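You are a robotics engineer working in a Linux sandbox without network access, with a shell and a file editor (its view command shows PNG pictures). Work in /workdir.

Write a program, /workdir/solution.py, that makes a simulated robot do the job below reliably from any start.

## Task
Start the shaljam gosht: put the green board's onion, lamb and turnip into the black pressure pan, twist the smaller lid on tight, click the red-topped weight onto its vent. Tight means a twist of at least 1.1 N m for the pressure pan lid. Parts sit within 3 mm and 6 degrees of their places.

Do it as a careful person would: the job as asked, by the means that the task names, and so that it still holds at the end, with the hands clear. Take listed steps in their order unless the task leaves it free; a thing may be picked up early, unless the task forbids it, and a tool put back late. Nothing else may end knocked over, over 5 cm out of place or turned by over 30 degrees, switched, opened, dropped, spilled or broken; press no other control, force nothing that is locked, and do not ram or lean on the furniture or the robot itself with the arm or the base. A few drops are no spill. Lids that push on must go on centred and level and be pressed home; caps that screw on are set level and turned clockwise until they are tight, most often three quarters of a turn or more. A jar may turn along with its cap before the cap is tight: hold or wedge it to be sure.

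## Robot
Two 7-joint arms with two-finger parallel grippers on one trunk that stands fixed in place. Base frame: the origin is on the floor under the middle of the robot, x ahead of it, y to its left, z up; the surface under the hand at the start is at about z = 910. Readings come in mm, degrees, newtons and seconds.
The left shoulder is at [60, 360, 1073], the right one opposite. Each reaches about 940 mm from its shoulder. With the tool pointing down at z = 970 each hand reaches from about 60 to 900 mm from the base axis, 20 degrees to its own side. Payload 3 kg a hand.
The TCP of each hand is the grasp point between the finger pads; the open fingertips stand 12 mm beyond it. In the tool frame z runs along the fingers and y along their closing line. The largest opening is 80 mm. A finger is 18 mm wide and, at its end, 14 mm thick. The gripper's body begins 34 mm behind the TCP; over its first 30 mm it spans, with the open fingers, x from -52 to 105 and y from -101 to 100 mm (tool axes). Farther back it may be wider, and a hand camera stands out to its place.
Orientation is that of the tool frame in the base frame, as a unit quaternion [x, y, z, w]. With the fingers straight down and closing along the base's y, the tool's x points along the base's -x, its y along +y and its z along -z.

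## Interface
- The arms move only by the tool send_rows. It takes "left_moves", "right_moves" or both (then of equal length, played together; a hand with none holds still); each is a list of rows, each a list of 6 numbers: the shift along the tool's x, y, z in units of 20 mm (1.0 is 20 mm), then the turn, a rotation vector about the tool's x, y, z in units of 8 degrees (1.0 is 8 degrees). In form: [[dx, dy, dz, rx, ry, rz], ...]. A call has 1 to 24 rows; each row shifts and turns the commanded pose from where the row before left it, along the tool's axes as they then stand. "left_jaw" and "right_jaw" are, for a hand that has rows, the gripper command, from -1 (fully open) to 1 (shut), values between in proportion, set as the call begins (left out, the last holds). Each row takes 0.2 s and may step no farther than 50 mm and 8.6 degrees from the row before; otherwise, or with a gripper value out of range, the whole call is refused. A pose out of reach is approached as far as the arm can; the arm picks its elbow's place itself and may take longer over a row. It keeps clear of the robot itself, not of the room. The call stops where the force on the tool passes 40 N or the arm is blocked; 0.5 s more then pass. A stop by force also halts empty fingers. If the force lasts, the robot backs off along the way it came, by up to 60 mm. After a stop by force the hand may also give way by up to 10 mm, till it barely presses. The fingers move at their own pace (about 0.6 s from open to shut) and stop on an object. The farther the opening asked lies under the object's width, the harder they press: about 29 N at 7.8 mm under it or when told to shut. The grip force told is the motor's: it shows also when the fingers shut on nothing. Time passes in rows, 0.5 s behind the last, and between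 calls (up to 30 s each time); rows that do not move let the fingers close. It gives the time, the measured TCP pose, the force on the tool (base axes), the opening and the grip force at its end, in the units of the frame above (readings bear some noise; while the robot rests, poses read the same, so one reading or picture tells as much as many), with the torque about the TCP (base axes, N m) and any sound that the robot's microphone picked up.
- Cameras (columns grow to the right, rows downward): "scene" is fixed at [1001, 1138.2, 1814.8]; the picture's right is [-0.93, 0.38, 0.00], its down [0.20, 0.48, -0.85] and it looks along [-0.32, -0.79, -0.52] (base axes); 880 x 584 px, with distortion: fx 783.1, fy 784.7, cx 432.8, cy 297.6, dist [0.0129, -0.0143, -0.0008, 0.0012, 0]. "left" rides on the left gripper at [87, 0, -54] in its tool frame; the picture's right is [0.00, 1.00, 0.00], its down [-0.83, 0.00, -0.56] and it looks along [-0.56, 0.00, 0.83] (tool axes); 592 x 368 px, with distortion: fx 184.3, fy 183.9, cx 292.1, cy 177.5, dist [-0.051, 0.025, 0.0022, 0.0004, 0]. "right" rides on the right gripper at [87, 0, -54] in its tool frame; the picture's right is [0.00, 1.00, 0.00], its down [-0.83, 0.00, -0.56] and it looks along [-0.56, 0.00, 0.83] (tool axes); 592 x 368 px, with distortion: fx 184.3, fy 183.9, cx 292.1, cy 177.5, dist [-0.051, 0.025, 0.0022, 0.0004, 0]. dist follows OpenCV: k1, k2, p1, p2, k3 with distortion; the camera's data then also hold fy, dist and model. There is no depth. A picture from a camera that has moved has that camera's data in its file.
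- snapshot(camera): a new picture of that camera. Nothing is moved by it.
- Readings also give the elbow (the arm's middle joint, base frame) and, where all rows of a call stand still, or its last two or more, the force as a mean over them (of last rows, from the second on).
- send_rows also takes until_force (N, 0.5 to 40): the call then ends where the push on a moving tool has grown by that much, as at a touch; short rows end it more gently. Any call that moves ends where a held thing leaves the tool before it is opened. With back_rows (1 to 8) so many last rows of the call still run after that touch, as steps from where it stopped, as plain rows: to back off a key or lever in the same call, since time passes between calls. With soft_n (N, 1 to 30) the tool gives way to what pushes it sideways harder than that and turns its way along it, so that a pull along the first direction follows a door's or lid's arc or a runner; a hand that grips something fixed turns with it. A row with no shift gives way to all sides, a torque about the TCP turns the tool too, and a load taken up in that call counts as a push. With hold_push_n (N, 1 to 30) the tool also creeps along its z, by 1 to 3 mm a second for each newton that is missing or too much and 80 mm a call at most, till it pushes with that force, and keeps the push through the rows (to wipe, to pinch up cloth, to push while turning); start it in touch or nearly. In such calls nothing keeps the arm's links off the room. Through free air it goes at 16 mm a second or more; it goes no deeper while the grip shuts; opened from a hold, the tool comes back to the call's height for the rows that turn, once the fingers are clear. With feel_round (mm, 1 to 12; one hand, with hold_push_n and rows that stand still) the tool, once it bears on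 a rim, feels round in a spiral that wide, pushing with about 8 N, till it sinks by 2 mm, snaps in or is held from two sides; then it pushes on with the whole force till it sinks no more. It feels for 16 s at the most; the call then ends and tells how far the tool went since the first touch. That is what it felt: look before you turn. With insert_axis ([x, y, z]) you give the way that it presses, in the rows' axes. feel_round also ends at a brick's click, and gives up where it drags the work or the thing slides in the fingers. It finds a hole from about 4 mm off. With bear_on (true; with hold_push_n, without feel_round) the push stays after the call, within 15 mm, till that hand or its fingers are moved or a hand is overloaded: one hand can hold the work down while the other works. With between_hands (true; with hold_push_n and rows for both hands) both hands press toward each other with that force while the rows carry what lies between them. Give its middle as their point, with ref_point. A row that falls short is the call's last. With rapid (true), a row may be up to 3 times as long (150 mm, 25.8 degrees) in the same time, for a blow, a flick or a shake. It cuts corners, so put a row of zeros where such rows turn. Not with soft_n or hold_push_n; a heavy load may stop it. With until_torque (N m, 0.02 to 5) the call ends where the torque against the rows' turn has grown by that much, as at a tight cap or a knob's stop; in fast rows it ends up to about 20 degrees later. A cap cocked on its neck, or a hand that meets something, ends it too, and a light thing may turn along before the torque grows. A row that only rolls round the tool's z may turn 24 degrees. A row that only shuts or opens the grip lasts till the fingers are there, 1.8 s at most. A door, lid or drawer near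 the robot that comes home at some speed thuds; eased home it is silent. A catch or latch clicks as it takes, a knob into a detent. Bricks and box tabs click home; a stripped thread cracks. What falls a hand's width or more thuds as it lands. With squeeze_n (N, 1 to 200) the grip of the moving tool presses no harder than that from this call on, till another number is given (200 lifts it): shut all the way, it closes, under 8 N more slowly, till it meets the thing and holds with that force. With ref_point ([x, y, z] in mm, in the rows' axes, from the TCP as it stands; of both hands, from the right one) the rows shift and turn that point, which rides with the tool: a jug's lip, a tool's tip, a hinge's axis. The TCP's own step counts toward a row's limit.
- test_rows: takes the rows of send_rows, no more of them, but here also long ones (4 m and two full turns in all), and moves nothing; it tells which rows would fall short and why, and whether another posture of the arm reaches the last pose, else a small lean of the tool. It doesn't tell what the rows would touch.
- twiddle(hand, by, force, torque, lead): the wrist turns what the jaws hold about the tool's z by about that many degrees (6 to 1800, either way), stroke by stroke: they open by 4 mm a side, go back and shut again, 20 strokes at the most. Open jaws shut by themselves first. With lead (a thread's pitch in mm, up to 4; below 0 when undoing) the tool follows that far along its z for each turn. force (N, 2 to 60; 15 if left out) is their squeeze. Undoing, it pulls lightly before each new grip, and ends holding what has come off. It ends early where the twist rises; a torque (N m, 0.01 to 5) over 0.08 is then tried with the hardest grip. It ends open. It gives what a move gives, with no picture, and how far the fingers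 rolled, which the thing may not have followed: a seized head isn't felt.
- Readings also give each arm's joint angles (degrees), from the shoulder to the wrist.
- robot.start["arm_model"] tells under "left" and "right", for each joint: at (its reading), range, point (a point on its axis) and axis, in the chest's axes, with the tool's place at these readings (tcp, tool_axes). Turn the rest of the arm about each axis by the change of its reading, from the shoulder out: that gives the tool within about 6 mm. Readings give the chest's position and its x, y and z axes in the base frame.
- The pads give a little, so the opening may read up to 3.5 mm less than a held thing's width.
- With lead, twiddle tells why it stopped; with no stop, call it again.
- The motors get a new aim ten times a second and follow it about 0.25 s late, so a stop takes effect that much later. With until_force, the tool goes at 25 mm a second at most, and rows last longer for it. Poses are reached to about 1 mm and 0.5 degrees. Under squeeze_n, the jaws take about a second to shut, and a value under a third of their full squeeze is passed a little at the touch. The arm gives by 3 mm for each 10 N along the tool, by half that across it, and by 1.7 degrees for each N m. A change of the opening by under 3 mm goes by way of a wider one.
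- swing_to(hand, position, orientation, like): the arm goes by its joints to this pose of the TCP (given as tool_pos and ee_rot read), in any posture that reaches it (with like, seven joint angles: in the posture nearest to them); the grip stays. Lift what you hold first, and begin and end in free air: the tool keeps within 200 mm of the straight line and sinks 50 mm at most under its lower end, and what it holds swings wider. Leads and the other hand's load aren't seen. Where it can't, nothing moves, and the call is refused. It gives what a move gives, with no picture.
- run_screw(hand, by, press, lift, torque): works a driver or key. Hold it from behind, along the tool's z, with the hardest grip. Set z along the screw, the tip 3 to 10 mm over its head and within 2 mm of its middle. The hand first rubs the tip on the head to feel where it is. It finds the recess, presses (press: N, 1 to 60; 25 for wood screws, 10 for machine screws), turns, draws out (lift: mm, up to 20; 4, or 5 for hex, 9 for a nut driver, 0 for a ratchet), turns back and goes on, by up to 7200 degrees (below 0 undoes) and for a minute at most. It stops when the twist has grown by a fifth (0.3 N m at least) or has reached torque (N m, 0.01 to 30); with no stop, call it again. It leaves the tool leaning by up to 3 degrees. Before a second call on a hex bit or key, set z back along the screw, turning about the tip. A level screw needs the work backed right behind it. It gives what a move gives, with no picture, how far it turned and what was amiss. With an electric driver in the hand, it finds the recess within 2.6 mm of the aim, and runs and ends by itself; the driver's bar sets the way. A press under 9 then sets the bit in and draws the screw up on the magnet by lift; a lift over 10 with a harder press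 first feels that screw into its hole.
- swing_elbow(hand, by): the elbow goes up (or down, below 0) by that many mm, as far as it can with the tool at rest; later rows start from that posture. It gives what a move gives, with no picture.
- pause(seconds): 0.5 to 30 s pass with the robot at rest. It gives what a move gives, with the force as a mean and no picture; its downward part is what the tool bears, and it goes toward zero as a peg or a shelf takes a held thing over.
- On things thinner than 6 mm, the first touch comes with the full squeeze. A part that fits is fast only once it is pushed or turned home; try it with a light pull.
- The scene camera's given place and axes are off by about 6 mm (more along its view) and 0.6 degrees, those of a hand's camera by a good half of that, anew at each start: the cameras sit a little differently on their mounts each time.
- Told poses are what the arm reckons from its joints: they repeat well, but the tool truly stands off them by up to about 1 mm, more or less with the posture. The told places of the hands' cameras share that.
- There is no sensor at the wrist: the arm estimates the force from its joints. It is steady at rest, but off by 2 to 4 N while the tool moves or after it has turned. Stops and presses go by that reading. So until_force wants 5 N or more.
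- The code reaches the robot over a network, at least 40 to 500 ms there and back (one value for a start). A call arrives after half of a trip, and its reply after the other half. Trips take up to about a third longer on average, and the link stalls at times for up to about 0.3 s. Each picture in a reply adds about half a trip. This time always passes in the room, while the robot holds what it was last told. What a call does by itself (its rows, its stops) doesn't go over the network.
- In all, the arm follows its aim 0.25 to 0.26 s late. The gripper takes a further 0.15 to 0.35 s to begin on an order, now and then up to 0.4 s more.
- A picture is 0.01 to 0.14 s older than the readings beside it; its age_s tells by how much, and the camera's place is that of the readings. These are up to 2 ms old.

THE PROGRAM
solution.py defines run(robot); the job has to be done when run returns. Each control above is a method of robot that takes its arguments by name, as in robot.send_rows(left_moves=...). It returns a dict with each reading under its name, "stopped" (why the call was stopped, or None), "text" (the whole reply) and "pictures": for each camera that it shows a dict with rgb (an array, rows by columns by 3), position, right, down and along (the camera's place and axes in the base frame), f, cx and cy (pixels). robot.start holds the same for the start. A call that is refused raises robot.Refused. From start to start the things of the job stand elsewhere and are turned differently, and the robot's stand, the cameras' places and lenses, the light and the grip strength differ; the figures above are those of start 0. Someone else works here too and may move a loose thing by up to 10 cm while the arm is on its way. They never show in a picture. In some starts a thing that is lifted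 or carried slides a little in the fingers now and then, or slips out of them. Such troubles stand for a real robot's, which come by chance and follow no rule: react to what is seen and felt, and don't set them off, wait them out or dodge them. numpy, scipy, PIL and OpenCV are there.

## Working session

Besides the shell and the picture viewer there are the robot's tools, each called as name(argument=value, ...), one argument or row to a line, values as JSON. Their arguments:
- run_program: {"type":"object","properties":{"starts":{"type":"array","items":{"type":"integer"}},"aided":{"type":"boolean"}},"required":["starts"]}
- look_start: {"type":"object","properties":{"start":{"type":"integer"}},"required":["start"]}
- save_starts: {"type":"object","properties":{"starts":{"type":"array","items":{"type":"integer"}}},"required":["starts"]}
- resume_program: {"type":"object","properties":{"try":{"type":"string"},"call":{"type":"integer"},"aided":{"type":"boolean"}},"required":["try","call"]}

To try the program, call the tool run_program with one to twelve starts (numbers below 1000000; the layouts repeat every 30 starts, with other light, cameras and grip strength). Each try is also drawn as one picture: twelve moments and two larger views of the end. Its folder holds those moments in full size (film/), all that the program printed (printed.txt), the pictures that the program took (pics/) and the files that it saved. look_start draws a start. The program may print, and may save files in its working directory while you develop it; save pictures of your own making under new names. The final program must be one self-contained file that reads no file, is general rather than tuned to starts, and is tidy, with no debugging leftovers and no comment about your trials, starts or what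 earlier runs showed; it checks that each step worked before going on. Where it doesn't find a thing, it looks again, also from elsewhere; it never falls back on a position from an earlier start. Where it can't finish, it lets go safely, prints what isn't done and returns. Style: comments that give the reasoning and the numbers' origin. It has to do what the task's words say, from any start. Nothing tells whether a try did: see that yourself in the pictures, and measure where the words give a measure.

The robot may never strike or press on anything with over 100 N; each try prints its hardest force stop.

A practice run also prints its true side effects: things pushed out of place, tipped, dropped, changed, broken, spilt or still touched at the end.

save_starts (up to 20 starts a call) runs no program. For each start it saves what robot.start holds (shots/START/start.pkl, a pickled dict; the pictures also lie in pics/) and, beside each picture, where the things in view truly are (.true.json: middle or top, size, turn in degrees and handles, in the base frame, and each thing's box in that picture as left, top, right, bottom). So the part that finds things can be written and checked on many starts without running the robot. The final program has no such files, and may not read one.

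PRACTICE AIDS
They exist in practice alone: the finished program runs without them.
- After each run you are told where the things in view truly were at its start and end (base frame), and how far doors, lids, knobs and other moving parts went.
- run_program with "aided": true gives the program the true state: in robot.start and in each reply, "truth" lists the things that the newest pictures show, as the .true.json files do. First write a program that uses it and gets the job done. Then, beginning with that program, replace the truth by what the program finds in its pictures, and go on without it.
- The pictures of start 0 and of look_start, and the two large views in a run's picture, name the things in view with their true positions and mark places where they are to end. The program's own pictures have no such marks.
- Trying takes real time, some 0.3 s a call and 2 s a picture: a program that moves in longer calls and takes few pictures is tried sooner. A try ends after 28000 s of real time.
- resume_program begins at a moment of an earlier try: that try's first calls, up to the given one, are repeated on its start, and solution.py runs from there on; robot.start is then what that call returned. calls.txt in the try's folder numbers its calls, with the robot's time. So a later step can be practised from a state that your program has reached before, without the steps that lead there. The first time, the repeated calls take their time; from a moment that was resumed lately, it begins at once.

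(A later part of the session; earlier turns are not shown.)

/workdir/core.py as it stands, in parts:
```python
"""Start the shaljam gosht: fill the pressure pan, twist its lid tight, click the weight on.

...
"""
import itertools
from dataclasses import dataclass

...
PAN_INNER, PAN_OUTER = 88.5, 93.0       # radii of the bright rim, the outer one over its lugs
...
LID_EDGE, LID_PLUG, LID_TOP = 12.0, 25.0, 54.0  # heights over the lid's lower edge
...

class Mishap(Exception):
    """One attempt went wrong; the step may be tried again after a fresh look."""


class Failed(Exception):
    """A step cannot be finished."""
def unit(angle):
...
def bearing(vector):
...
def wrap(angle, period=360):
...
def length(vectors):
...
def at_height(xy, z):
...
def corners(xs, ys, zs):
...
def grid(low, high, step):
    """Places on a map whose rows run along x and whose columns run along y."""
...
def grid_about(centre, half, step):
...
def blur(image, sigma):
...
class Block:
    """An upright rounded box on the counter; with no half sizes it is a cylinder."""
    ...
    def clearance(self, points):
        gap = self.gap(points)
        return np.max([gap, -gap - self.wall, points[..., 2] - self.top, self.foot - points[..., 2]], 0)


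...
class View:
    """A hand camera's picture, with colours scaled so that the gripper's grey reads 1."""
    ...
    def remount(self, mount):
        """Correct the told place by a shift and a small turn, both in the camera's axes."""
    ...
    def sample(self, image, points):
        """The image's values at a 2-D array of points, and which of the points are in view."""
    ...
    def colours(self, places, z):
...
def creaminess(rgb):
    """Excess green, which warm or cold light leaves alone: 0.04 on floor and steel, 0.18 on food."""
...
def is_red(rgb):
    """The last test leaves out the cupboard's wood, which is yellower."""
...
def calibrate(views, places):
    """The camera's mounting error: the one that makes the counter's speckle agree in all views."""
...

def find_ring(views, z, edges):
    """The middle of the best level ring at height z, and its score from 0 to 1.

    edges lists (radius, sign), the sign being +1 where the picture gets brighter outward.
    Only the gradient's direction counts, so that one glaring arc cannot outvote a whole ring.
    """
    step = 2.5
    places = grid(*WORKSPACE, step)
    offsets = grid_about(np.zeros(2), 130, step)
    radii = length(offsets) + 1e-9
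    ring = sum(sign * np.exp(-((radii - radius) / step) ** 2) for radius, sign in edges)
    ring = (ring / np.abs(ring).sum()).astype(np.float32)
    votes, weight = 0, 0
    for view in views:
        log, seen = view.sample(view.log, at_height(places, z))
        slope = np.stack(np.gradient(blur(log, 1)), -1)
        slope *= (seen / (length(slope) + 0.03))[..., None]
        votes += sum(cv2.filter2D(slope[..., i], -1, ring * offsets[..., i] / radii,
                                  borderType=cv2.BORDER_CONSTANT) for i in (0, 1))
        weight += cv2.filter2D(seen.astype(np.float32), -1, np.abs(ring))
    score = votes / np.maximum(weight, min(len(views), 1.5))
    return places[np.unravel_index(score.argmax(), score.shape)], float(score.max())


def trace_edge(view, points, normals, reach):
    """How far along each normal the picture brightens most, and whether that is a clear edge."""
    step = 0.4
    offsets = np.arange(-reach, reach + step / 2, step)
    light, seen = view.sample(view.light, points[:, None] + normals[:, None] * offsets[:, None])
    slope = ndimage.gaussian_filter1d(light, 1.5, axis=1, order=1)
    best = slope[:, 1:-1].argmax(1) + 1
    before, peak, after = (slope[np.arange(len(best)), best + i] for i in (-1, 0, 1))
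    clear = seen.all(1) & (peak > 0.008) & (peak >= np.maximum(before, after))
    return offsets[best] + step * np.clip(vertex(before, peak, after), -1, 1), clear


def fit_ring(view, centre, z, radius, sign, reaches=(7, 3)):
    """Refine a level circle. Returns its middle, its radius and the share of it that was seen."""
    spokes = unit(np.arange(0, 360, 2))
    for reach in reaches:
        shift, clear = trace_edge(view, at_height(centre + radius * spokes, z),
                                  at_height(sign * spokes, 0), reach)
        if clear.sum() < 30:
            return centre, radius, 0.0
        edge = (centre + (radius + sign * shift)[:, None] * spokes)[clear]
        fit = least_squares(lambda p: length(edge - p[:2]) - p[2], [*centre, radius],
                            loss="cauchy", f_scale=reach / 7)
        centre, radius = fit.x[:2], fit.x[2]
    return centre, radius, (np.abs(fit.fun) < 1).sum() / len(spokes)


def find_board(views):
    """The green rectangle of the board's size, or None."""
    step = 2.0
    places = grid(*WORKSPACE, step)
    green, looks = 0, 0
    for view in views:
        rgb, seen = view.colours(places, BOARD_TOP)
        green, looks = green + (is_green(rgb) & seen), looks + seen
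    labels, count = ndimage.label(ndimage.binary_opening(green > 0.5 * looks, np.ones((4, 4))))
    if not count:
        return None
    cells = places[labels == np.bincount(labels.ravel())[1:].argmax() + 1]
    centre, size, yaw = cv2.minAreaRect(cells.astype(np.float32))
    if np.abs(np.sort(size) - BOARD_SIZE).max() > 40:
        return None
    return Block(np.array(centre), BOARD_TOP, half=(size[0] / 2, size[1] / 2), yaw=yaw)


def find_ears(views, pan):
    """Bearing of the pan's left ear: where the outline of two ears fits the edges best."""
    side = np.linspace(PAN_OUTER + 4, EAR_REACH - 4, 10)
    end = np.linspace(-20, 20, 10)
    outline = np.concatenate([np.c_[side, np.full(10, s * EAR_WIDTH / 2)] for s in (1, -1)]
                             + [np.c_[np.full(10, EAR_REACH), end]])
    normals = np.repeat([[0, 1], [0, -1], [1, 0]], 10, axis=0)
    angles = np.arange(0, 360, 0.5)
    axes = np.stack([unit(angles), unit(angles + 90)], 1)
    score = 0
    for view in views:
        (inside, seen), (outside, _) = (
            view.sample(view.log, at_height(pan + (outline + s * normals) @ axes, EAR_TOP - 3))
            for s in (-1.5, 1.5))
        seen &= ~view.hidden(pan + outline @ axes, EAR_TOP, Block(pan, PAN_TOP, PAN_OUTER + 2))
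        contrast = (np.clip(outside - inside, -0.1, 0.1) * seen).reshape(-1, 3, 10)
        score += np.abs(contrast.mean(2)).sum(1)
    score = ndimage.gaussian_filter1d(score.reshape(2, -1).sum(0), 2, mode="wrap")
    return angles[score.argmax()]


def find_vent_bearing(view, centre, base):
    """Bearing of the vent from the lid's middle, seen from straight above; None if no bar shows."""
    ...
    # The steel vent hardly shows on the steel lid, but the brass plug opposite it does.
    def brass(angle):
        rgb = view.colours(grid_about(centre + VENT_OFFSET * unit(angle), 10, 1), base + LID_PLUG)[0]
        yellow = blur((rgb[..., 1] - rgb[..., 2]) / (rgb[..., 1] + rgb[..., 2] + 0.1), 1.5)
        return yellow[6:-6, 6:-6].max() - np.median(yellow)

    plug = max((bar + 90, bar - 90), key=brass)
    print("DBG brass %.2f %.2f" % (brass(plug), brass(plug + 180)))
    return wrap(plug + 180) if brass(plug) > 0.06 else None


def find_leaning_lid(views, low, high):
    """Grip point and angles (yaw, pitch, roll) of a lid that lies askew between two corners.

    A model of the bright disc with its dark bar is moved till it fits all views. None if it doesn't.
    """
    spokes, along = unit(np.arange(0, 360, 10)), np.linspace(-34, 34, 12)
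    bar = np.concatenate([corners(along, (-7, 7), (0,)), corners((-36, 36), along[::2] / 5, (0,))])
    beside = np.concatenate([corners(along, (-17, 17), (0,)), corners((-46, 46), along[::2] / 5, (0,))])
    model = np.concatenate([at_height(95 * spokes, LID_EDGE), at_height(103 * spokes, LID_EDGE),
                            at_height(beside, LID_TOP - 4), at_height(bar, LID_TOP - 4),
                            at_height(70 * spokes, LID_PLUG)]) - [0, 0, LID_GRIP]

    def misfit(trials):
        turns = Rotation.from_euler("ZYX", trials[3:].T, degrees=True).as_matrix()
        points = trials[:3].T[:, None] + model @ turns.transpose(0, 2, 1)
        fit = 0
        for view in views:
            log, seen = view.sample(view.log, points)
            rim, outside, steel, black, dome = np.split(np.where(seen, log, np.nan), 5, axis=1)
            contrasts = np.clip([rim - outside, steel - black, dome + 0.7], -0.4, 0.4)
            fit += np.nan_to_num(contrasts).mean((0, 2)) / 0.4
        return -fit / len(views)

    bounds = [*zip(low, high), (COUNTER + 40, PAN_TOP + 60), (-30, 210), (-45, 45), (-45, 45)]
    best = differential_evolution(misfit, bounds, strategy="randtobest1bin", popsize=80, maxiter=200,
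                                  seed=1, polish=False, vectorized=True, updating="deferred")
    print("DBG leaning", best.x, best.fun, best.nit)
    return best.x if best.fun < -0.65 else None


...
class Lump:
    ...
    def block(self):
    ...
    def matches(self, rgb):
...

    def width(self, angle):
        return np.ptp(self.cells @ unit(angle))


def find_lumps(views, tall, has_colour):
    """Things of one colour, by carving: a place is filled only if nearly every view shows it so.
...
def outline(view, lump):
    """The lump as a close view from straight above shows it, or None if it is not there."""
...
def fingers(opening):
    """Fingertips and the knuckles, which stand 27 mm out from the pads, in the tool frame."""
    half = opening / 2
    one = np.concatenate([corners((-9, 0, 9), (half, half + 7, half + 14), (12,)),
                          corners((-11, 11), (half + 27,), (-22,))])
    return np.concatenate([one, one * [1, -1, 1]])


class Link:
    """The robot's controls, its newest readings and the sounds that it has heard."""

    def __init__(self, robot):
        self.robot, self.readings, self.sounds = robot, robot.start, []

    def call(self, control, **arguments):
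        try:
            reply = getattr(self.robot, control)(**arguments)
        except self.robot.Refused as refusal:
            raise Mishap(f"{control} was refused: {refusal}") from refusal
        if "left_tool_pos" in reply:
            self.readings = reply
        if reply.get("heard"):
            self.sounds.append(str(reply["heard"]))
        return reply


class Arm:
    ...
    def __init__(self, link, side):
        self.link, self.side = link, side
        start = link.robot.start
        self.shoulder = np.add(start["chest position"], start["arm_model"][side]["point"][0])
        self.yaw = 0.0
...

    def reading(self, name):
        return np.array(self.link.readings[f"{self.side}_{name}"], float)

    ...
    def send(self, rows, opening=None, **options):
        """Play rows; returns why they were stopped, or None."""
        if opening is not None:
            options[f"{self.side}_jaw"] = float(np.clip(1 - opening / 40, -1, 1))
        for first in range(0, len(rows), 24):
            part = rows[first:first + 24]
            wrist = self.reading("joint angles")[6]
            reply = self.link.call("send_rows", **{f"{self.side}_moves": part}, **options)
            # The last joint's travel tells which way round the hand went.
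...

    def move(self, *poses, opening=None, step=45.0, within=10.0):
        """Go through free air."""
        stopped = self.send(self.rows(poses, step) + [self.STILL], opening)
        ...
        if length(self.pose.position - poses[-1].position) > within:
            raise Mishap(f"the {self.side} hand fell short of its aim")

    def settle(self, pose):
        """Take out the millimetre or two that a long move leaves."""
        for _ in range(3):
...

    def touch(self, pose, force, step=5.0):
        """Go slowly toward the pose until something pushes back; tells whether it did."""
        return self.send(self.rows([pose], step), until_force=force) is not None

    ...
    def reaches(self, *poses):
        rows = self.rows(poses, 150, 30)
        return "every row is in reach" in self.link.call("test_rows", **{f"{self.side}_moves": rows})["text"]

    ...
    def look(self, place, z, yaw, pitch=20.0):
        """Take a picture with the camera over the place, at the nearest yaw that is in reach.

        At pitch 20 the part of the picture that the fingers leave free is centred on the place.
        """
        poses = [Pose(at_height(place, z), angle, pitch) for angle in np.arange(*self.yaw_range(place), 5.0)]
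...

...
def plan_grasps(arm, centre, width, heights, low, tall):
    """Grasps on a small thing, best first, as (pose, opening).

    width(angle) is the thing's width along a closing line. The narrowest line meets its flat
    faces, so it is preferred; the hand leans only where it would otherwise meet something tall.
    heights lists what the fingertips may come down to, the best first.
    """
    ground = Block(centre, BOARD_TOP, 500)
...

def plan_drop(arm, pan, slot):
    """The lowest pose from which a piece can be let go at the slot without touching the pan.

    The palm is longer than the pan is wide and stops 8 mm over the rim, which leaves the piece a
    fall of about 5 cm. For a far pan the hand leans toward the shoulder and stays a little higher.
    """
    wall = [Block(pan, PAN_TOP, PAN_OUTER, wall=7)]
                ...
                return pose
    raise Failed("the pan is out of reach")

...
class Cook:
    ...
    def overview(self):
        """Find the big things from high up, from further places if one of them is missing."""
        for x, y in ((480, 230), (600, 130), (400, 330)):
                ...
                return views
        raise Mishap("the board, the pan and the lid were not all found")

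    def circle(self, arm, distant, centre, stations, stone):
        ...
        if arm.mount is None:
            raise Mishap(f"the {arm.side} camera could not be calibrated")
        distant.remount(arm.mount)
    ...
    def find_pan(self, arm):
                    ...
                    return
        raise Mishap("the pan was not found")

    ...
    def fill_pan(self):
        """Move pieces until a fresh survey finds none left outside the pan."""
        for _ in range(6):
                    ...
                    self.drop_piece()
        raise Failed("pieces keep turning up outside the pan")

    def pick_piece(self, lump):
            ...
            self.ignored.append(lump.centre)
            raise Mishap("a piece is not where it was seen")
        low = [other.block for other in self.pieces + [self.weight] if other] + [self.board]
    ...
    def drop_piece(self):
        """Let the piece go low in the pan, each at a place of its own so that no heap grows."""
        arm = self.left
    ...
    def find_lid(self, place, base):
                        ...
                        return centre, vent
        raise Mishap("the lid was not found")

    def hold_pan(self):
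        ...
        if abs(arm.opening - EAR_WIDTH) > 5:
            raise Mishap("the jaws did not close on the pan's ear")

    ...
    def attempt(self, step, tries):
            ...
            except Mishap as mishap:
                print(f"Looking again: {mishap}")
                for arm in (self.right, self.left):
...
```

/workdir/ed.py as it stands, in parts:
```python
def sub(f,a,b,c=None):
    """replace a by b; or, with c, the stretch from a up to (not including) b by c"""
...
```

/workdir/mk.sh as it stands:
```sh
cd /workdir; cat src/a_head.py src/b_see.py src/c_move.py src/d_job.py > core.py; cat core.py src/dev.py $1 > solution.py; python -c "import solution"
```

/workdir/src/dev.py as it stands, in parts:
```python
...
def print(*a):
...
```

```bash
cd /workdir && cat lg.py ds.py x_drop.py t11.py ed.py; ls runs | tr '\n' ' '; df -h . | tail -1
```

```text
import pickle,glob,sys,numpy as np,cv2
from sheet import sheet
np.set_printoptions(precision=2,suppress=True,linewidth=200,legacy='1.25')
def load(n):
    d=glob.glob(f'/workdir/runs/{n}')[0]; st,log=pickle.load(open(d+'/log.pkl','rb')); return st,[None]+log
def pic(e): return list(e[2]['pictures'].values())[0]
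def brief(log,a,b):
    for i in range(a,min(b+1,len(log))):
        n,k,r=log[i]
        h='left' if 'left_moves' in k else 'right'
        print(i,n,{x:(len(y) if 'moves' in x else y) for x,y in k.items()},*( [r[h+'_tool_pos'],'F',r[h+'_force'],'o',r[h+'_opening']] if h+'_tool_pos' in r else []),[l for l in r['text'].split('\n') if not l.startswith(('left_','right_','left j','right j','chest','clock','taken','stops'))])
from lg import *
import core,re,os
from core import View
FOOD=('onion wedge','lamb morsel','turnip cube')
def mounts(n):
    t=open(glob.glob(f'/workdir/runs/{n}')[0]+'/dbg.txt').read()
    m=[np.array(x.split(),float) for x in re.findall(r'DBG mount \[(.*?)\]',t)]
    return dict(right=m[0],left=m[1])
def views(n):
    st,log=load(n); M=mounts(n)
    grey={s:np.median(st['pictures'][s]['rgb'][-6:,250:340].reshape(-1,3),0) for s in M}
    V={}
    for i in range(1,len(log)):
        if log[i][0]=='snapshot' and log[i][1]['camera']!='scene':
            s=log[i][1]['camera']; V[i]=View(pic(log[i]),grey[s],M[s]); V[i].side=s; V[i].truth=log[i][2].get('truth',[])
    T={}
    for i in range(1,27):
        for t in log[i][2].get('truth',[]): T[(t['name'],tuple(t['centre']))]=t
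    return V,list(T.values())

def _run(robot):
    c=Cook(robot); c.survey(); c.left.park(); arm=c.right
    k=int(np.argmin([length(c.pan-p) for p in ((517,-99),(559,-96),(550,-75),(505,-164),(560,-32),(453,-14))]))
    cap = outline(arm.look(c.weight.centre, COUNTER + 250, 0, 15), c.weight)
    grasps = plan_grasps(arm, cap.centre, lambda angle: 25.0, [COUNTER + 11], [c.board], c.tall())
    grasp = c.take(arm, cap, grasps, FIRM)
    mid=(c.pan+c.lid)/2+[-60,-10]
    arm.travel(Pose(at_height(mid,COUNTER+[50,70,100,140,170,170][k]),grasp.yaw,grasp.pitch+[30,30,15,8,4,0][k]))
    arm.grip(60); arm.park()
    for o in ((0,-60),(0,60)): arm.look(mid+o,COUNTER+300,0)
    T={t['name']:t for t in robot.log[-1][2]['truth']}; w=T.get('vent weight'); print('weight',w and (w['centre'],w['tilt']),mid)
    if w: arm.look(np.array(w['centre'][:2]),COUNTER+250,0,15)
    c.lid, vent = c.find_lid(c.lid, COUNTER)
    grasp = Pose(at_height(c.lid, COUNTER + LID_GRIP), (vent + 90 + 10) % 180 - 10)
    arm.travel(grasp.raised(45), opening=50); arm.touch(grasp,12); arm.grip(0)
    d=[20,60,100,140,180,210][k]; at=c.pan+d*unit(bearing(c.lid-c.pan))
    arm.move(grasp.at(1088),Pose(at_height(at,1088),180))
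    arm.grip(60); arm.move(arm.pose.raised(60))
    for o in ((0,-100),(0,0),(0,100),(-100,0)): arm.look((c.pan+c.lid)/2+o,COUNTER+400,0)
    T={t['name']:t for t in robot.log[-1][2]['truth']}; w=T.get('pressure pan lid'); print('lid',d,w and (np.array(w['centre'])-[*c.pan,0],w['tilt']))
from ds import *
from core import *
import time
for s in (151,152,154,155,157):
    V,T=views(f'015_start{s}'); W=list(V.values())[-4:]
    g=lambda n,T:[t for t in T if t['name']==n][0]
    ends=np.array([g('black pressure pan',T)['centre'][:2],g('pressure pan lid',T)['centre'][:2]])
    t0=time.time(); x=find_leaning_lid([W[0],W[2],W[3]],ends.min(0)-60,ends.max(0)+60)
    R=Rotation.from_euler('ZYX',x[3:],degrees=True); L=g('pressure pan lid',W[-1].truth)
    print('   ',x[:3]+R.apply([0,0,-17])-L['centre'],np.degrees(np.arccos(R.as_matrix()[2,2])).round(1),L['tilt'],round(time.time()-t0,1))
import io,contextlib
for p in sorted(glob.glob('runs/014*')):
    n=os.path.basename(p); V,T=views(n); t=open(p+'/dbg.txt').read(); f=io.StringIO()
    with contextlib.redirect_stdout(f):
      for i,c in re.findall(r'\[(\d+)\] DBG lid \[(.*?)\]',t):
        find_vent_bearing(V[int(i)],np.array(c.split(),float),COUNTER if g('pressure pan lid',V[int(i)].truth)['centre'][2]<950 else LID_SEAT)
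    print(f.getvalue().replace('DBG brass','').replace('\n',' |'),end='')
def sub(f,a,b,c=None):
    """replace a by b; or, with c, the stretch from a up to (not including) b by c"""
    p='/workdir/src/'+f+'.py'; s=open(p).read()
    assert s.count(a)==1,(f,a,s.count(a))
    if c is None: s=s.replace(a,b)
    else:
        i=s.index(a); j=s.index(b,i+1) if b else len(s); s=s[:i]+c+s[j:]
    open(p,'w').write(s)
003_start0 004_start0 005_start0 006_start0 007_start3 008_start0 009_start0 009_start23 009_start4 009_start9 010_start0 011_start4 012_start28 012_start6 012_start9 013_start120 013_start121 013_start122 013_start123 013_start124 013_start125 013_start126 013_start127 013_start128 013_start129 013_start130 013_start131 014_start128 014_start132 014_start133 014_start134 014_start135 014_start136 014_start137 014_start138 014_start139 014_start140 014_start141 014_start143 015_start150 015_start151 015_start152 015_start154 015_start155 015_start157 /dev/vda        252G  3.4G   78G   5% /
```

```bash
cd /workdir && d=$(ls -d runs/014_*139*); ls $d; grep -v "DBG rim\|DBG lumps" $d/dbg.txt | cut -c1-220
```

```text
calls.txt
dbg.txt
film
film.png
log.pkl
pics
printed.txt
solution.py
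[4] DBG overview [598. 274.] [602.5 -20. ] 0.84 [ 585. -330.] 0.90
[14] DBG mount [3.53 2.56 0.14 0.21 0.14 0.03]
[26] DBG mount [-5.78 -0.7  -4.52 -0.14 -0.31  0.1 ]
[26] DBG bystander [805.  357.5] 0.85
[26] DBG bystander [882.5 -62.5] 0.57
[33] DBG piece [481.27 299.93] 915.20 1268.00 Pose(position=([481.27, 299.93, 934.  ]), yaw=49.90170620213095, pitch=0) 30.21 26.30
[47] DBG piece [533.67 336.27] 933.76 1268.00 Pose(position=([533.67, 336.27, 934.  ]), yaw=-88.85475580307656, pitch=0) 30.33 27.20
[61] DBG piece [473.9  222.37] 731.52 932.00 Pose(position=([473.9 , 222.37, 934.  ]), yaw=79.62795689652273, pitch=0) 27.25 23.60
[74] DBG event None stopped in row 10 (left hand): the force on the tool changed by as much as was asked; the commanded pose now l
[74] Looking again: a finger met something on the way down
[82] DBG overview [596. 272.] [602.5 -25. ] 0.81 [ 587.5 -327.5] 0.90
[104] DBG bystander [805.  357.5] 0.85
[104] DBG bystander [882.5 -62.5] 0.57
[112] DBG piece [478.13 358.32] 672.64 916.00 Pose(position=([478.13, 358.32, 934.  ]), yaw=89.7829687674924, pitch=0) 26.43 25.90
[126] DBG piece [573.97 389.66] 585.60 696.00 Pose(position=([573.97, 389.66, 934.  ]), yaw=-42.68764402329995, pitch=0) 25.10 26.60
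[140] DBG piece [594.36 171.85] 589.44 652.00 Pose(position=([594.36, 171.85, 934.  ]), yaw=-89.38076264175504, pitch=0) 24.09 25.70
[154] DBG piece [527.77 106.01] 696.32 996.00 Pose(position=([527.77, 106.01, 927.61]), yaw=-70.48157706308913, pitch=-12) 28.33 25.90
[168] DBG piece [657.68 369.33] 763.52 1200.00 Pose(position=([657.68, 369.33, 934.  ]), yaw=-9.09645137568262, pitch=0) 28.91 26.50
[182] DBG piece [657.04 237.14] 785.28 1112.00 Pose(position=([657.04, 237.14, 934.  ]), yaw=-81.61517826696235, pitch=0) 28.87 26.30
[196] DBG piece [657.67 303.69] 846.08 1236.00 Pose(position=([657.67, 303.69, 934.  ]), yaw=-3.370658380032097, pitch=0) 30.21 27.40
[210] DBG piece [673.14 140.76] 796.80 1084.00 Pose(position=([673.14, 140.76, 935.61]), yaw=26.33905777071601, pitch=12) 29.00 27.00
[221] DBG overview [596. 272.] [602.5 -25. ] 0.80 [ 587.5 -327.5] 0.90
[243] DBG bystander [805.  357.5] 0.85
[243] DBG bystander [882.5 -62.5] 0.55
[246] DBG pan [601.33 -24.31] 0.82 88.18 0.95
[250] DBG pan [601.89 -24.42] 0.82 88.13 0.95
[252] DBG lid [ 587.97 -328.45] 0.89 98.08 1.00
[252] DBG vent -77.26
[255] DBG hover (([ 587.17, -328.31]), 96.345197922386, 0.7)
[258] DBG held (([-2.03,  0.24]), 95.13311433920724, 0.5)
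[264] DBG held (([-4.44,  0.69]), 95.38905353817911, 0.42777777777777776)
[265] DBG event None stopped in row 12 (right hand): the force on the tool changed by as much as was asked; the commanded pose now 
[265] DBG seat [-0.39  0.62  1.8 ]
[267] DBG twist 60 0.01 22.00 [4.1 6.4 2.3]
[268] DBG twist 64 0.14 22.00 [4.2 6.3 2.3]
[269] DBG twist 68 0.38 22.00 [4.  2.8 3.6]
[270] DBG twist 71 0.71 22.00 [3.  3.2 3.2]
[271] DBG twist 75 0.78 22.00 [3.3 3.  4.7]
[272] DBG twist 79 0.67 22.00 [2.1 3.9 4. ]
[273] DBG twist 82 0.89 22.00 [1.1 5.  2.7]
[274] DBG twist 86 1.03 22.30 [0.1 2.8 3.1]
[275] DBG twist 90 0.89 22.70 [-0.1  3.8  4.8]
[276] DBG twist 94 1.04 22.90 [3.4 4.3 4.4]
[277] DBG twist 98 1.11 24.10 [-1.6  3.7  5. ]
[278] DBG twist 102 1.29 25.40 [-1.1  1.6  4.6]
[279] DBG twist 106 1.83 26.80 [-2.9  1.3  5. ]
[280] DBG twist 109 1.59 28.40 [-1.4  1.3  4.2]
[281] DBG twist 113 1.79 30.10 [-2.5  0.9  3. ]
[282] DBG twist 117 1.94 32.00 [-6.6 -0.3  5.1]
[283] DBG twist 120 2.25 33.80 [-6.6 -1.8  5.2]
[291] DBG lid [601.5 -22.8] 0.88 97.77 1.00
[291] DBG vent -0.28
[299] DBG weight [ 556.19 -178.66] 471.04 Pose(position=([ 556.19, -178.66,  934.61]), yaw=36.07767360576206, pitch=-12) 23.90 [656.5  -23.07]
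[304] DBG event None stopped in row 8 (right hand): the force on the tool changed by as much as was asked; the commanded pose now l
[304] DBG vent [-0.3   0.17 14.3 ] [] [-1.   0.1  0.1]
[305] DBG event snap stopped in row 4 (right hand): it sank and bears again, or is held from two sides; the commanded pose is now t
[305] DBG felt [-0.7   0.77 -0.4 ] ['snap'] stopped in row 4 (right hand): it sank and bears again, or is held from two sides; the commanded pose is now the measured one
[306] DBG pressed [-0.7   0.77 -0.4 ] ['snap'] [-1.7  0.5  9.2]
[310] DBG end ['snap']
```

```bash
cd /workdir && cp -r src src_v1 && python - <<'E'
from ed import sub
# ---------------- head
sub('a_head','import itertools\n','class Mishap','''import contextlib
import itertools
from dataclasses import dataclass, replace

import cv2
import numpy as np
from scipy import ndimage
from scipy.optimize import differential_evolution, least_squares
from scipy.spatial.transform import Rotation

COUNTER = 910.0
WORKSPACE = ((200, -700), (1060, 600))  # the counter as far as the arms reach, and a lid's radius

BOARD_TOP, BOARD_SIZE = COUNTER + 9, (200, 280)
PAN_TOP, PAN_RADIUS = COUNTER + 95, 93.0        # over the lugs on its rim
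EAR_TOP, EAR_REACH, EAR_WIDTH = COUNTER + 72, 122.0, 52.0   # the pan's two side handles
LID_RADIUS = 99.0
LID_EDGE, LID_DOME, LID_TOP = 12.0, 25.0, 54.0  # heights over the lid's lower edge
LID_GRIP = 44.0                         # TCP height at which the fingertips just clear the dome
LID_SEAT = PAN_TOP - 11                 # the lid's lower edge when it is on the pan
BAR_LENGTH, BAR_WIDTH = 80.0, 21.0      # the lid's black grip
VENT_OFFSET = 55.0                      # square to the bar; a brass plug lies opposite
VENT_SEAT = LID_SEAT + 27               # the weight's underside when it is home
WEIGHT_WIDTH, WEIGHT_HEIGHT = 25.0, 33.0

CAMERA = np.array([87.0, 0.0, -54.0])   # in the tool frame
GENTLE, FIRM = 14.0, 200.0              # squeezes in N: raw lamb is soft; 200 lifts the limit
EMPTY = 12.0                            # jaws this close hold nothing: all things are over 20 wide
TIGHT = 1.1                             # N m, as the task asks


@dataclass
class Ring:
    """A level circular edge; its sign is +1 if the picture gets brighter outward."""
    z: float
    radius: float
    sign: int = -1
    blurred: tuple = ()     # (radius, sign) of the edges that show from afar, if they are others


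PAN_RIM = Ring(PAN_TOP, 88.5, 1, ((86.0, 1), (PAN_RADIUS, -1)))     # a thin bright line
LID_ON_COUNTER = Ring(COUNTER + LID_EDGE, LID_RADIUS)
LID_ON_PAN = Ring(LID_SEAT + LID_EDGE, LID_RADIUS)
# The bowl and the larger lid, each with its top, are only to be kept clear of.
BYSTANDERS = ((Ring(COUNTER + 68, 74.0), COUNTER + 68),
              (Ring(COUNTER + LID_EDGE, 117.0), COUNTER + 40))


''')
sub('a_head','''        return np.max([gap, -gap - self.wall, points[..., 2] - self.top, self.foot - points[..., 2]], 0)''',
'''        return np.max([gap, -gap - self.wall, z - self.top, self.foot - z], 0)''')
sub('a_head','''        gap = self.gap(points)
''','''        gap, z = self.gap(points), points[..., 2]
''')
# ---------------- seeing
sub('b_see','def find_ring(','def trace_edge','''def find_ring(views, ring, region=WORKSPACE):
    """The middle of the best match for the ring, and its score from 0 to 1.

    Only the gradient's direction counts, so that one glaring arc cannot outvote a whole ring.
    """
    step = 2.5
    places = grid(*region, step)
    offsets = grid_about(np.zeros(2), 130, step)
    radii = length(offsets) + 1e-9
    kernel = sum(sign * np.exp(-((radii - radius) / step) ** 2)
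                 for radius, sign in ring.blurred or [(ring.radius, ring.sign)])
    kernel = (kernel / np.abs(kernel).sum()).astype(np.float32)
    votes, weight = 0, 0
    for view in views:
        log, seen = view.sample(view.log, at_height(places, ring.z))
        slope = np.stack(np.gradient(blur(log, 1)), -1)
        slope *= (seen / (length(slope) + 0.03))[..., None]
        votes += sum(cv2.filter2D(slope[..., i], -1, kernel * offsets[..., i] / radii,
                                  borderType=cv2.BORDER_CONSTANT) for i in (0, 1))
        weight += cv2.filter2D(seen.astype(np.float32), -1, np.abs(kernel))
    score = votes / np.maximum(weight, min(len(views), 1.5))
    return places[np.unravel_index(score.argmax(), score.shape)], float(score.max())


''')
sub('b_see','def fit_ring(','def find_board','''def fit_ring(view, ring, centre):
    """Refine a ring's middle; also returns its radius's error and the share of it that showed."""
    spokes, radius = unit(np.arange(0, 360, 2)), ring.radius
    for reach in (7, 3):
        shift, clear = trace_edge(view, at_height(centre + radius * spokes, ring.z),
                                  at_height(ring.sign * spokes, 0), reach)
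        if clear.sum() < 30:
            return centre, np.inf, 0.0
        edge = (centre + (radius + ring.sign * shift)[:, None] * spokes)[clear]
        fit = least_squares(lambda p: length(edge - p[:2]) - p[2], [*centre, radius],
                            loss="cauchy", f_scale=reach / 7)
        centre, radius = fit.x[:2], fit.x[2]
    return centre, abs(radius - ring.radius), (np.abs(fit.fun) < 1).sum() / len(spokes)


def ring_is_at(view, ring, place):
    """Whether a near, slanting view, which shows only part of a ring, still shows it in place."""
    centre, error, share = fit_ring(view, ring, place)
    print("DBG ring_is_at", ring.z, centre - place, error, share)
    return share > 0.2 and length(centre - place) < 7 and error < 5


''')
sub('b_see','np.linspace(PAN_OUTER + 4','np.linspace(PAN_RADIUS + 4')
sub('b_see','PAN_OUTER + 2','PAN_RADIUS + 2')
sub('b_see','''        rgb = view.colours(grid_about(centre + VENT_OFFSET * unit(angle), 10, 1), base + LID_PLUG)[0]
''','''        patch = grid_about(centre + VENT_OFFSET * unit(angle), 10, 1)
        rgb = view.colours(patch, base + LID_DOME)[0]
''')
sub('b_see','brass(plug) > 0.06','brass(plug) > 0.08')
sub('b_see','70 * spokes, LID_PLUG','70 * spokes, LID_DOME')
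sub('b_see','''    def width(self, angle):
''','''    def shows_in(self, view):
        return self.matches(view.colours(grid_about(self.centre, 5, 1), COUNTER + 24)[0]).mean() > 0.5

    def width(self, angle):
''')
E
cat > src/c_move.py <<'E'
# ---------------------------------------------------------------- moving

DOWN = Rotation.from_euler("y", 180, degrees=True)


@dataclass
class Pose:
    """A TCP pose. With all angles 0 the fingers point down, the camera on the robot's side.

    The pitch turns the tool about the jaws' closing line: at 34 the camera looks straight down,
    and below 0 the hand leans over toward its camera's side. The yaw is not wrapped, so that the
    wrist goes the way round that its joint allows.
    """
    position: np.ndarray
    yaw: float
    pitch: float = 0.0
    roll: float = 0.0

    @property
    def z(self):
        return self.position[2]

    @property
    def angles(self):
        return np.array([self.yaw, self.pitch, self.roll])

    @property
    def rotation(self):
        return Rotation.from_euler("ZYX", self.angles, degrees=True) * DOWN

    def at(self, z):
        return replace(self, position=at_height(self.position, z))

    def shifted(self, shift):
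        return replace(self, position=self.position + shift)

    def raised(self, by):
        return self.at(self.z + by)

    def backed(self, by):
        return self.shifted(self.rotation.apply([0, 0, -by]))

    def toward(self, other, share):
        return Pose(self.position + share * (other.position - self.position),
                    *(self.angles + share * (other.angles - self.angles)))

    def clearance(self, shape, blocks):
        points = self.position + self.rotation.apply(shape)
        return min(block.clearance(points).min() for block in blocks)


# The hand's outline in the tool frame: palm, its wider back, the box on its front, the camera.
BODY = np.concatenate([corners((-20, 20), np.linspace(-104, 104, 15), (-36, -70)),
                       corners((-31, 31), np.linspace(-104, 104, 9), (-105,)),
                       corners((-52,), (-16, 0, 16), (-51, -70, -88)),
                       corners((78, 111), (-14, 14), (-66,)), corners((98,), (-14, 14), (-50,))])


def fingers(opening):
    """Fingertips and the knuckles, which stand 27 mm out from the pads, in the tool frame."""
    half = opening / 2
    one = np.concatenate([corners((-9, 0, 9), (half, half + 7, half + 14), (12,)),
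                          corners((-11, 11), (half + 27,), (-22,))])
    return np.concatenate([one, one * [1, -1, 1]])


# The whole hand, opened as far as it is to let a small thing go.
HAND = np.concatenate([BODY, fingers(44), fingers(44) + [0, 0, -12]])


class Link:
    """The robot's controls, its newest readings and the sounds that it has heard."""

    def __init__(self, robot):
        self.robot, self.readings, self.sounds = robot, robot.start, ""

    def call(self, control, **arguments):
        try:
            reply = getattr(self.robot, control)(**arguments)
        except self.robot.Refused as refusal:
            raise Mishap(f"{control} was refused: {refusal}") from refusal
        if "left_tool_pos" in reply:
            self.readings = reply
        self.sounds += str(reply.get("heard") or "")
        return reply


class Arm:
    STILL = [0.0] * 6
    # A stop by force takes effect 0.25 s late and the arm gives 0.3 mm per newton. At 10 mm a row
    # a hand that comes down on something unforeseen thus stays under 85 N.
    DESCENT = 10.0

    def __init__(self, link, side, clear):
        self.link, self.side = link, side
        self.clear = clear      # the TCP height at which the hand and its load pass over all things
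        start = link.robot.start
        self.shoulder = np.add(start["chest position"], start["arm_model"][side]["point"][0])
        self.yaw = 0.0
        self.shut = False
        self.origin = None      # where the load was taken from
        self.mount = None       # the camera's mounting error, once it is known
        # The palm fills the picture's last rows and serves as a grey card.
        palm = start["pictures"][side]["rgb"][-6:, 250:340]
        self.grey = np.median(palm.reshape(-1, 3), 0)

    def reading(self, name):
        return np.array(self.link.readings[f"{self.side}_{name}"], float)

    @property
    def opening(self):
        return float(self.reading("opening"))

    @property
    def pose(self):
        turn = Rotation.from_quat(self.reading("ee_rot")) * DOWN.inv()
        yaw, pitch, roll = turn.as_euler("ZYX", degrees=True)
        return Pose(self.reading("tool_pos"), self.yaw + wrap(yaw - self.yaw), pitch, roll)

    def yaw_range(self, place):
        """The yaws that the last joint (-209 to 119, mirrored on the left) allows, less 15."""
        heading = bearing(place[:2] - self.shoulder[:2])
        return heading + np.array([-194, 104] if self.side == "left" else [-104, 194])

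    def strain(self, pose):
        """How far the wrist would lie outside the shell round the shoulder that it easily reaches.

        The wrist lies 207 mm behind the TCP and 88 mm to the side; the elbow's range keeps it
        between 213 and 719 mm from the shoulder.
        """
        axis = pose.rotation.apply([0, 0, 1])
        arm = pose.position - 207 * axis - self.shoulder
        span = np.hypot(length(np.cross(arm, axis)) - 88, arm @ axis)
        least, most = self.yaw_range(self.shoulder + arm)
        return max(0, span - 695, 225 - span, least - pose.yaw, pose.yaw - most)

    def rows(self, poses, step, descent=DESCENT, swing=7.5):
        """Rows that lead through the poses, by at most step mm and swing degrees each."""
        rows, start, last = [], self.pose, self.pose
        for goal in poses:
            sinking = goal.z < min(start.z, self.clear - 3)
            stride = min(step, descent) if sinking else step
            turn = np.abs(goal.angles - start.angles)
            count = 1 + int(max(length(goal.position - start.position) / stride,
                                (length(turn[:2]) + turn[2]) / swing))
            for i in range(1, count + 1):
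                pose = start.toward(goal, i / count)
                shift = last.rotation.inv().apply(pose.position - last.position)
                twist = (last.rotation.inv() * pose.rotation).as_rotvec(degrees=True)
                rows.append(np.r_[shift / 20, twist / 8].tolist())
                last = pose
            start = goal
        return rows

    def send(self, rows, opening=None, **options):
        """Play rows; returns why they were stopped, or None."""
        if opening is not None:
            options[f"{self.side}_jaw"] = float(np.clip(1 - opening / 40, -1, 1))
            self.shut = opening == 0
        for first in range(0, len(rows), 24):
            options[f"{self.side}_moves"] = rows[first:first + 24]
            wrist = self.reading("joint angles")[6]
            reply = self.link.call("send_rows", **options)
            # The last joint's travel tells which way round the hand went.
            rolled = self.reading("joint angles")[6] - wrist
            self.yaw += rolled if self.side == "left" else -rolled
            self.yaw = self.pose.yaw
            if reply["stopped"]:
                return reply["stopped"]
        return None

    def move(self, *poses, opening=None, step=45.0, within=10.0):
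        """Go through free air."""
        stopped = self.send(self.rows(poses, step) + [self.STILL], opening)
        if stopped:
            raise Mishap(stopped)
        if length(self.pose.position - poses[-1].position) > within:
            raise Mishap(f"the {self.side} hand fell short of its aim")

    def travel(self, goal, **options):
        """Go to the pose by way of the clear height."""
        over = [pose.at(self.clear) for pose in (self.pose, goal) if pose.z < self.clear - 3]
        self.move(*over, goal, **options)

    def park(self):
        self.travel(Pose(at_height(self.shoulder[:2] * [1, 1.15] + [400, 0], COUNTER + 300), 0.0))

    def settle(self, pose):
        """Take out the millimetre or two that a long move leaves."""
        for _ in range(3):
            if length(self.pose.position - pose.position) > 0.6:
                self.move(pose)

    def touch(self, pose, force, step=5.0):
        """Go slowly toward the pose until something pushes back; tells whether it did."""
        return self.send(self.rows([pose], step), until_force=force) is not None

    def press(self, force, **options):
        """Push straight down with this force, however the hand leans."""
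        down = self.pose.rotation.inv().apply([0, 0, -1]).tolist()
        self.send([self.STILL] * 6, hold_push_n=force, insert_axis=down, **options)

    def reaches(self, *poses):
        rows = {f"{self.side}_moves": self.rows(poses, 150, 150, 30)}
        return "every row is in reach" in self.link.call("test_rows", **rows)["text"]

    def grip(self, squeeze):
        self.send([self.STILL], 0, squeeze_n=squeeze)

    def check_load(self, name):
        if self.opening < EMPTY:
            raise Mishap(f"{name} is not in the jaws")

    def release(self, play=12.0):
        self.origin = None
        if self.shut:
            self.send([self.STILL], self.opening + play, squeeze_n=FIRM)

    def put_back(self):
        """Set the load, if there is one, down where it was taken from."""
        if self.origin and self.opening > EMPTY:
            self.travel(self.origin.raised(35), step=25)
            self.touch(self.origin, 8)

    def snapshot(self):
        picture = self.link.call("snapshot", camera=self.side)["pictures"][self.side]
        return View(picture, self.grey, np.zeros(6) if self.mount is None else self.mount)

    def look(self, place, z, yaw, pitch=20.0):
        """Take a picture with the camera over the place, at the nearest yaw that is in reach.

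        At pitch 20 the part of the picture that the fingers leave free is centred on the place.
        """
        poses = [Pose(at_height(place, z), angle, pitch)
                 for angle in np.arange(*self.yaw_range(place), 5.0)]
        poses = [pose.shifted(-pose.rotation.apply(CAMERA)) for pose in poses]
        best = min(poses, key=lambda pose: 10 * self.strain(pose) + abs(pose.yaw - yaw))
        # The picture carries the camera's place, so falling a little short does no harm.
        self.travel(best, within=80)
        return self.snapshot()

    def views_over(self, ring, place, yaw):
        """Yield views from straight over a ring, each with its middle. A moved ring is followed."""
        region, lost = (place - 270, place + 270), False
        for number, height in enumerate((235, 210, 270) * 2):
            if lost:    # look from higher up, and from another side each time
                view = self.look(place + 80 * unit(130 * number), ring.z + 350, yaw)
            else:
                view = self.look(place, ring.z + height, yaw)
            centre, error, share = fit_ring(view, ring, find_ring([view], ring, region)[0])
            print("DBG ring", ring.z, centre, error, share)
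            lost = error > 3 or share < 0.4
            if not lost:
                place = centre
                if length(centre - view.position[:2]) < 20:
                    yield view, centre


def plan_grasps(arm, centre, width, heights, low, tall):
    """Grasps on a small thing, best first, as (pose, opening).

    width(angle) is the thing's width along a closing line. The narrowest line meets its flat
    faces, so it is preferred; the hand leans only where it would otherwise meet something tall.
    heights lists what the fingertips may come down to, the best first. Costs are in mm of width.
    """
    ground = Block(centre, BOARD_TOP, 500)
    options = []
    for yaw in np.arange(*arm.yaw_range(centre), 4.0):
        across = width(yaw + 90)
        for pitch, tips in itertools.product((0, -12, 12, -24, 24, -34), heights):
            depth = np.dot([12, 9], unit(abs(pitch)))   # of the fingertip's lowest corner
            pose = Pose(at_height(centre, tips + depth), yaw, pitch)
            room = pose.clearance(BODY, tall + low)
            if room < 4 or pose.clearance(BODY, [ground]) < 0 or arm.strain(pose) > 0:
                continue
            cost = (across + 0.12 * abs(pitch) + 2 * heights.index(tips) + 0.008 * abs(yaw)
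                    + 0.4 * max(12 - room, 0))
            for play in (18, 10):
                gap = pose.clearance(fingers(across + play), tall + low)
                if gap > -6:    # a cube's faces lie 6 mm inside the circle that stands for it
                    crowding = 0.15 * (18 - play) + 3 * max(2.5 - gap, 0)
                    options.append((cost + crowding, pose, across + play))
    return [option[1:] for option in sorted(options, key=lambda option: option[0])]


def plan_drop(arm, pan, slot):
    """The lowest pose from which a piece can be let go at the slot without touching the pan.

    The palm is longer than the pan is wide and stops 8 mm over the rim, which leaves the piece a
    fall of about 5 cm. For a far pan the hand leans toward the shoulder and stays a little higher.
    """
    wall, now = [Block(pan, PAN_TOP, PAN_RADIUS, wall=7)], arm.pose.yaw
    for place in (slot, (slot + pan) / 2, pan + 45 * unit(bearing(arm.shoulder[:2] - pan))):
        poses = [Pose(at_height(place, PAN_TOP - depth), yaw, pitch) for depth, yaw, pitch in
                 itertools.product((28, 20, 12, 4), np.arange(*arm.yaw_range(place), 10.0),
                                   (0, -10, 10, -20, 20, 30))]
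        poses.sort(key=lambda pose: pose.z + 0.1 * abs(pose.yaw - now) + 0.3 * abs(pose.pitch))
        for pose in poses:
            if not arm.strain(pose.at(arm.clear)) and pose.clearance(HAND, wall) >= 7:
                return pose
    raise Failed("the pan is out of reach")


E
cat > src/d_job.py <<'E'
# ---------------------------------------------------------------- the job

class Cook:
    def __init__(self, robot):
        self.link = Link(robot)
        # The left hand carries pieces over the open pan, the right one the weight over the bar.
        self.left = Arm(self.link, "left", PAN_TOP + 40)
        self.right = Arm(self.link, "right", LID_SEAT + LID_TOP + 42)
        self.board = self.pan = self.ear = self.lid = self.vent = self.weight = None
        self.bystanders, self.pieces = [], []
        self.onion_limit = None
        self.surveys = self.wanted = self.delivered = 0
        self.misses = []    # places at which a close look showed no piece
        self.tried = []     # grasps that have been begun

    # ------------------------------------------------------------ looking round

    def tall(self):
        ears = Block(self.pan, EAR_TOP, half=(EAR_REACH, EAR_WIDTH / 2), yaw=self.ear,
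                     foot=EAR_TOP - 14)
        return [Block(self.pan, PAN_TOP, PAN_RADIUS), ears, *self.bystanders]

    def overview(self):
        """Find the big things from high up, from further places if one of them is missing."""
        for x, y in ((480, 230), (600, 130), (400, 330)):
            views = [self.left.look(np.array([x, y]), COUNTER + 450, 0, 13),
                     self.right.look(np.array([x, y - 460]), COUNTER + 450, 0, 13)]
            self.board = find_board(views[:1])
            # Each view is searched by itself: before calibration the two disagree by up to 20 mm.
            (self.pan, pan_score), (self.lid, lid_score) = (
                max((find_ring([view], ring) for view in views), key=lambda found: found[1])
                for ring in (PAN_RIM, LID_ON_COUNTER))
            print("DBG overview", self.board and self.board.centre, self.pan, pan_score, self.lid, lid_score)
            if self.board and pan_score > 0.35 and lid_score > 0.5:
                return views
        raise Mishap("the board, the pan and the lid were not all found")

    def circle(self, arm, distant, centre, stations, stone):
        """Views from all sides of a place; the first such round also calibrates the camera.

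        stations are (x, y, height, yaw, pitch) of the camera and stone is the stretch of counter
        that they share, both from the centre. Later rounds are shifted, so that the glare moves.
        """
        if self.surveys > 1:
            centre = centre + 25 * unit(130 * self.surveys)
        views = [arm.look(centre + [x, y], COUNTER + height, yaw, pitch)
                 for x, y, height, yaw, pitch in stations]
        if arm.mount is None:
            arm.mount = calibrate(views, grid(centre + stone[0], centre + stone[1], 1.25))
            print("DBG mount", arm.mount)
        if arm.mount is None:
            raise Mishap(f"the {arm.side} camera could not be calibrated")
        distant.remount(arm.mount)
        return views + [distant]

    def survey(self):
        """Find everything anew."""
        self.surveys += 1
        distant = self.overview()
        right = self.circle(self.right, distant[1], (self.pan + self.lid) / 2,
                            [(-60, 200, 320, -60, 10), (-170, 40, 290, 0, 0), (20, 0, 210, 0, 20),
                             (0, -200, 260, 90, 0), (110, 30, 290, 175, 0)],
                            ([-180, -330], [130, 300]))
        self.right.park()
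        left = self.circle(self.left, distant[0], self.board.centre,
                           [(0, -150, 270, 85, 0), (-150, -30, 270, 0, 0), (-40, -150, 300, 0, 20),
                            (0, 130, 270, -90, 0), (130, -30, 270, -175, 0)],
                           ([-170, -300], [300, 170]))
        views = right + left
        self.board = find_board(left) or self.board
        self.pan = fit_ring(views[0], PAN_RIM, find_ring(views, PAN_RIM)[0])[0]
        self.ear = find_ears(views, self.pan)
        self.bystanders = []
        for ring, top in BYSTANDERS:
            centre, score = find_ring(views, ring)
            print("DBG bystander", centre, score)
            if score > 0.42:
                self.bystanders.append(Block(centre, top, ring.radius + 3))
        self.sort_lumps(views)

    def sort_lumps(self, views):
        """Tell the weight from the food, which is on the board or has tumbled off it."""
        tall = self.tall() + [Block(self.lid, COUNTER + LID_DOME, LID_RADIUS + 8)]
        lumps = [lump for colour in (is_pale, is_red) for lump in find_lumps(views, tall, colour)
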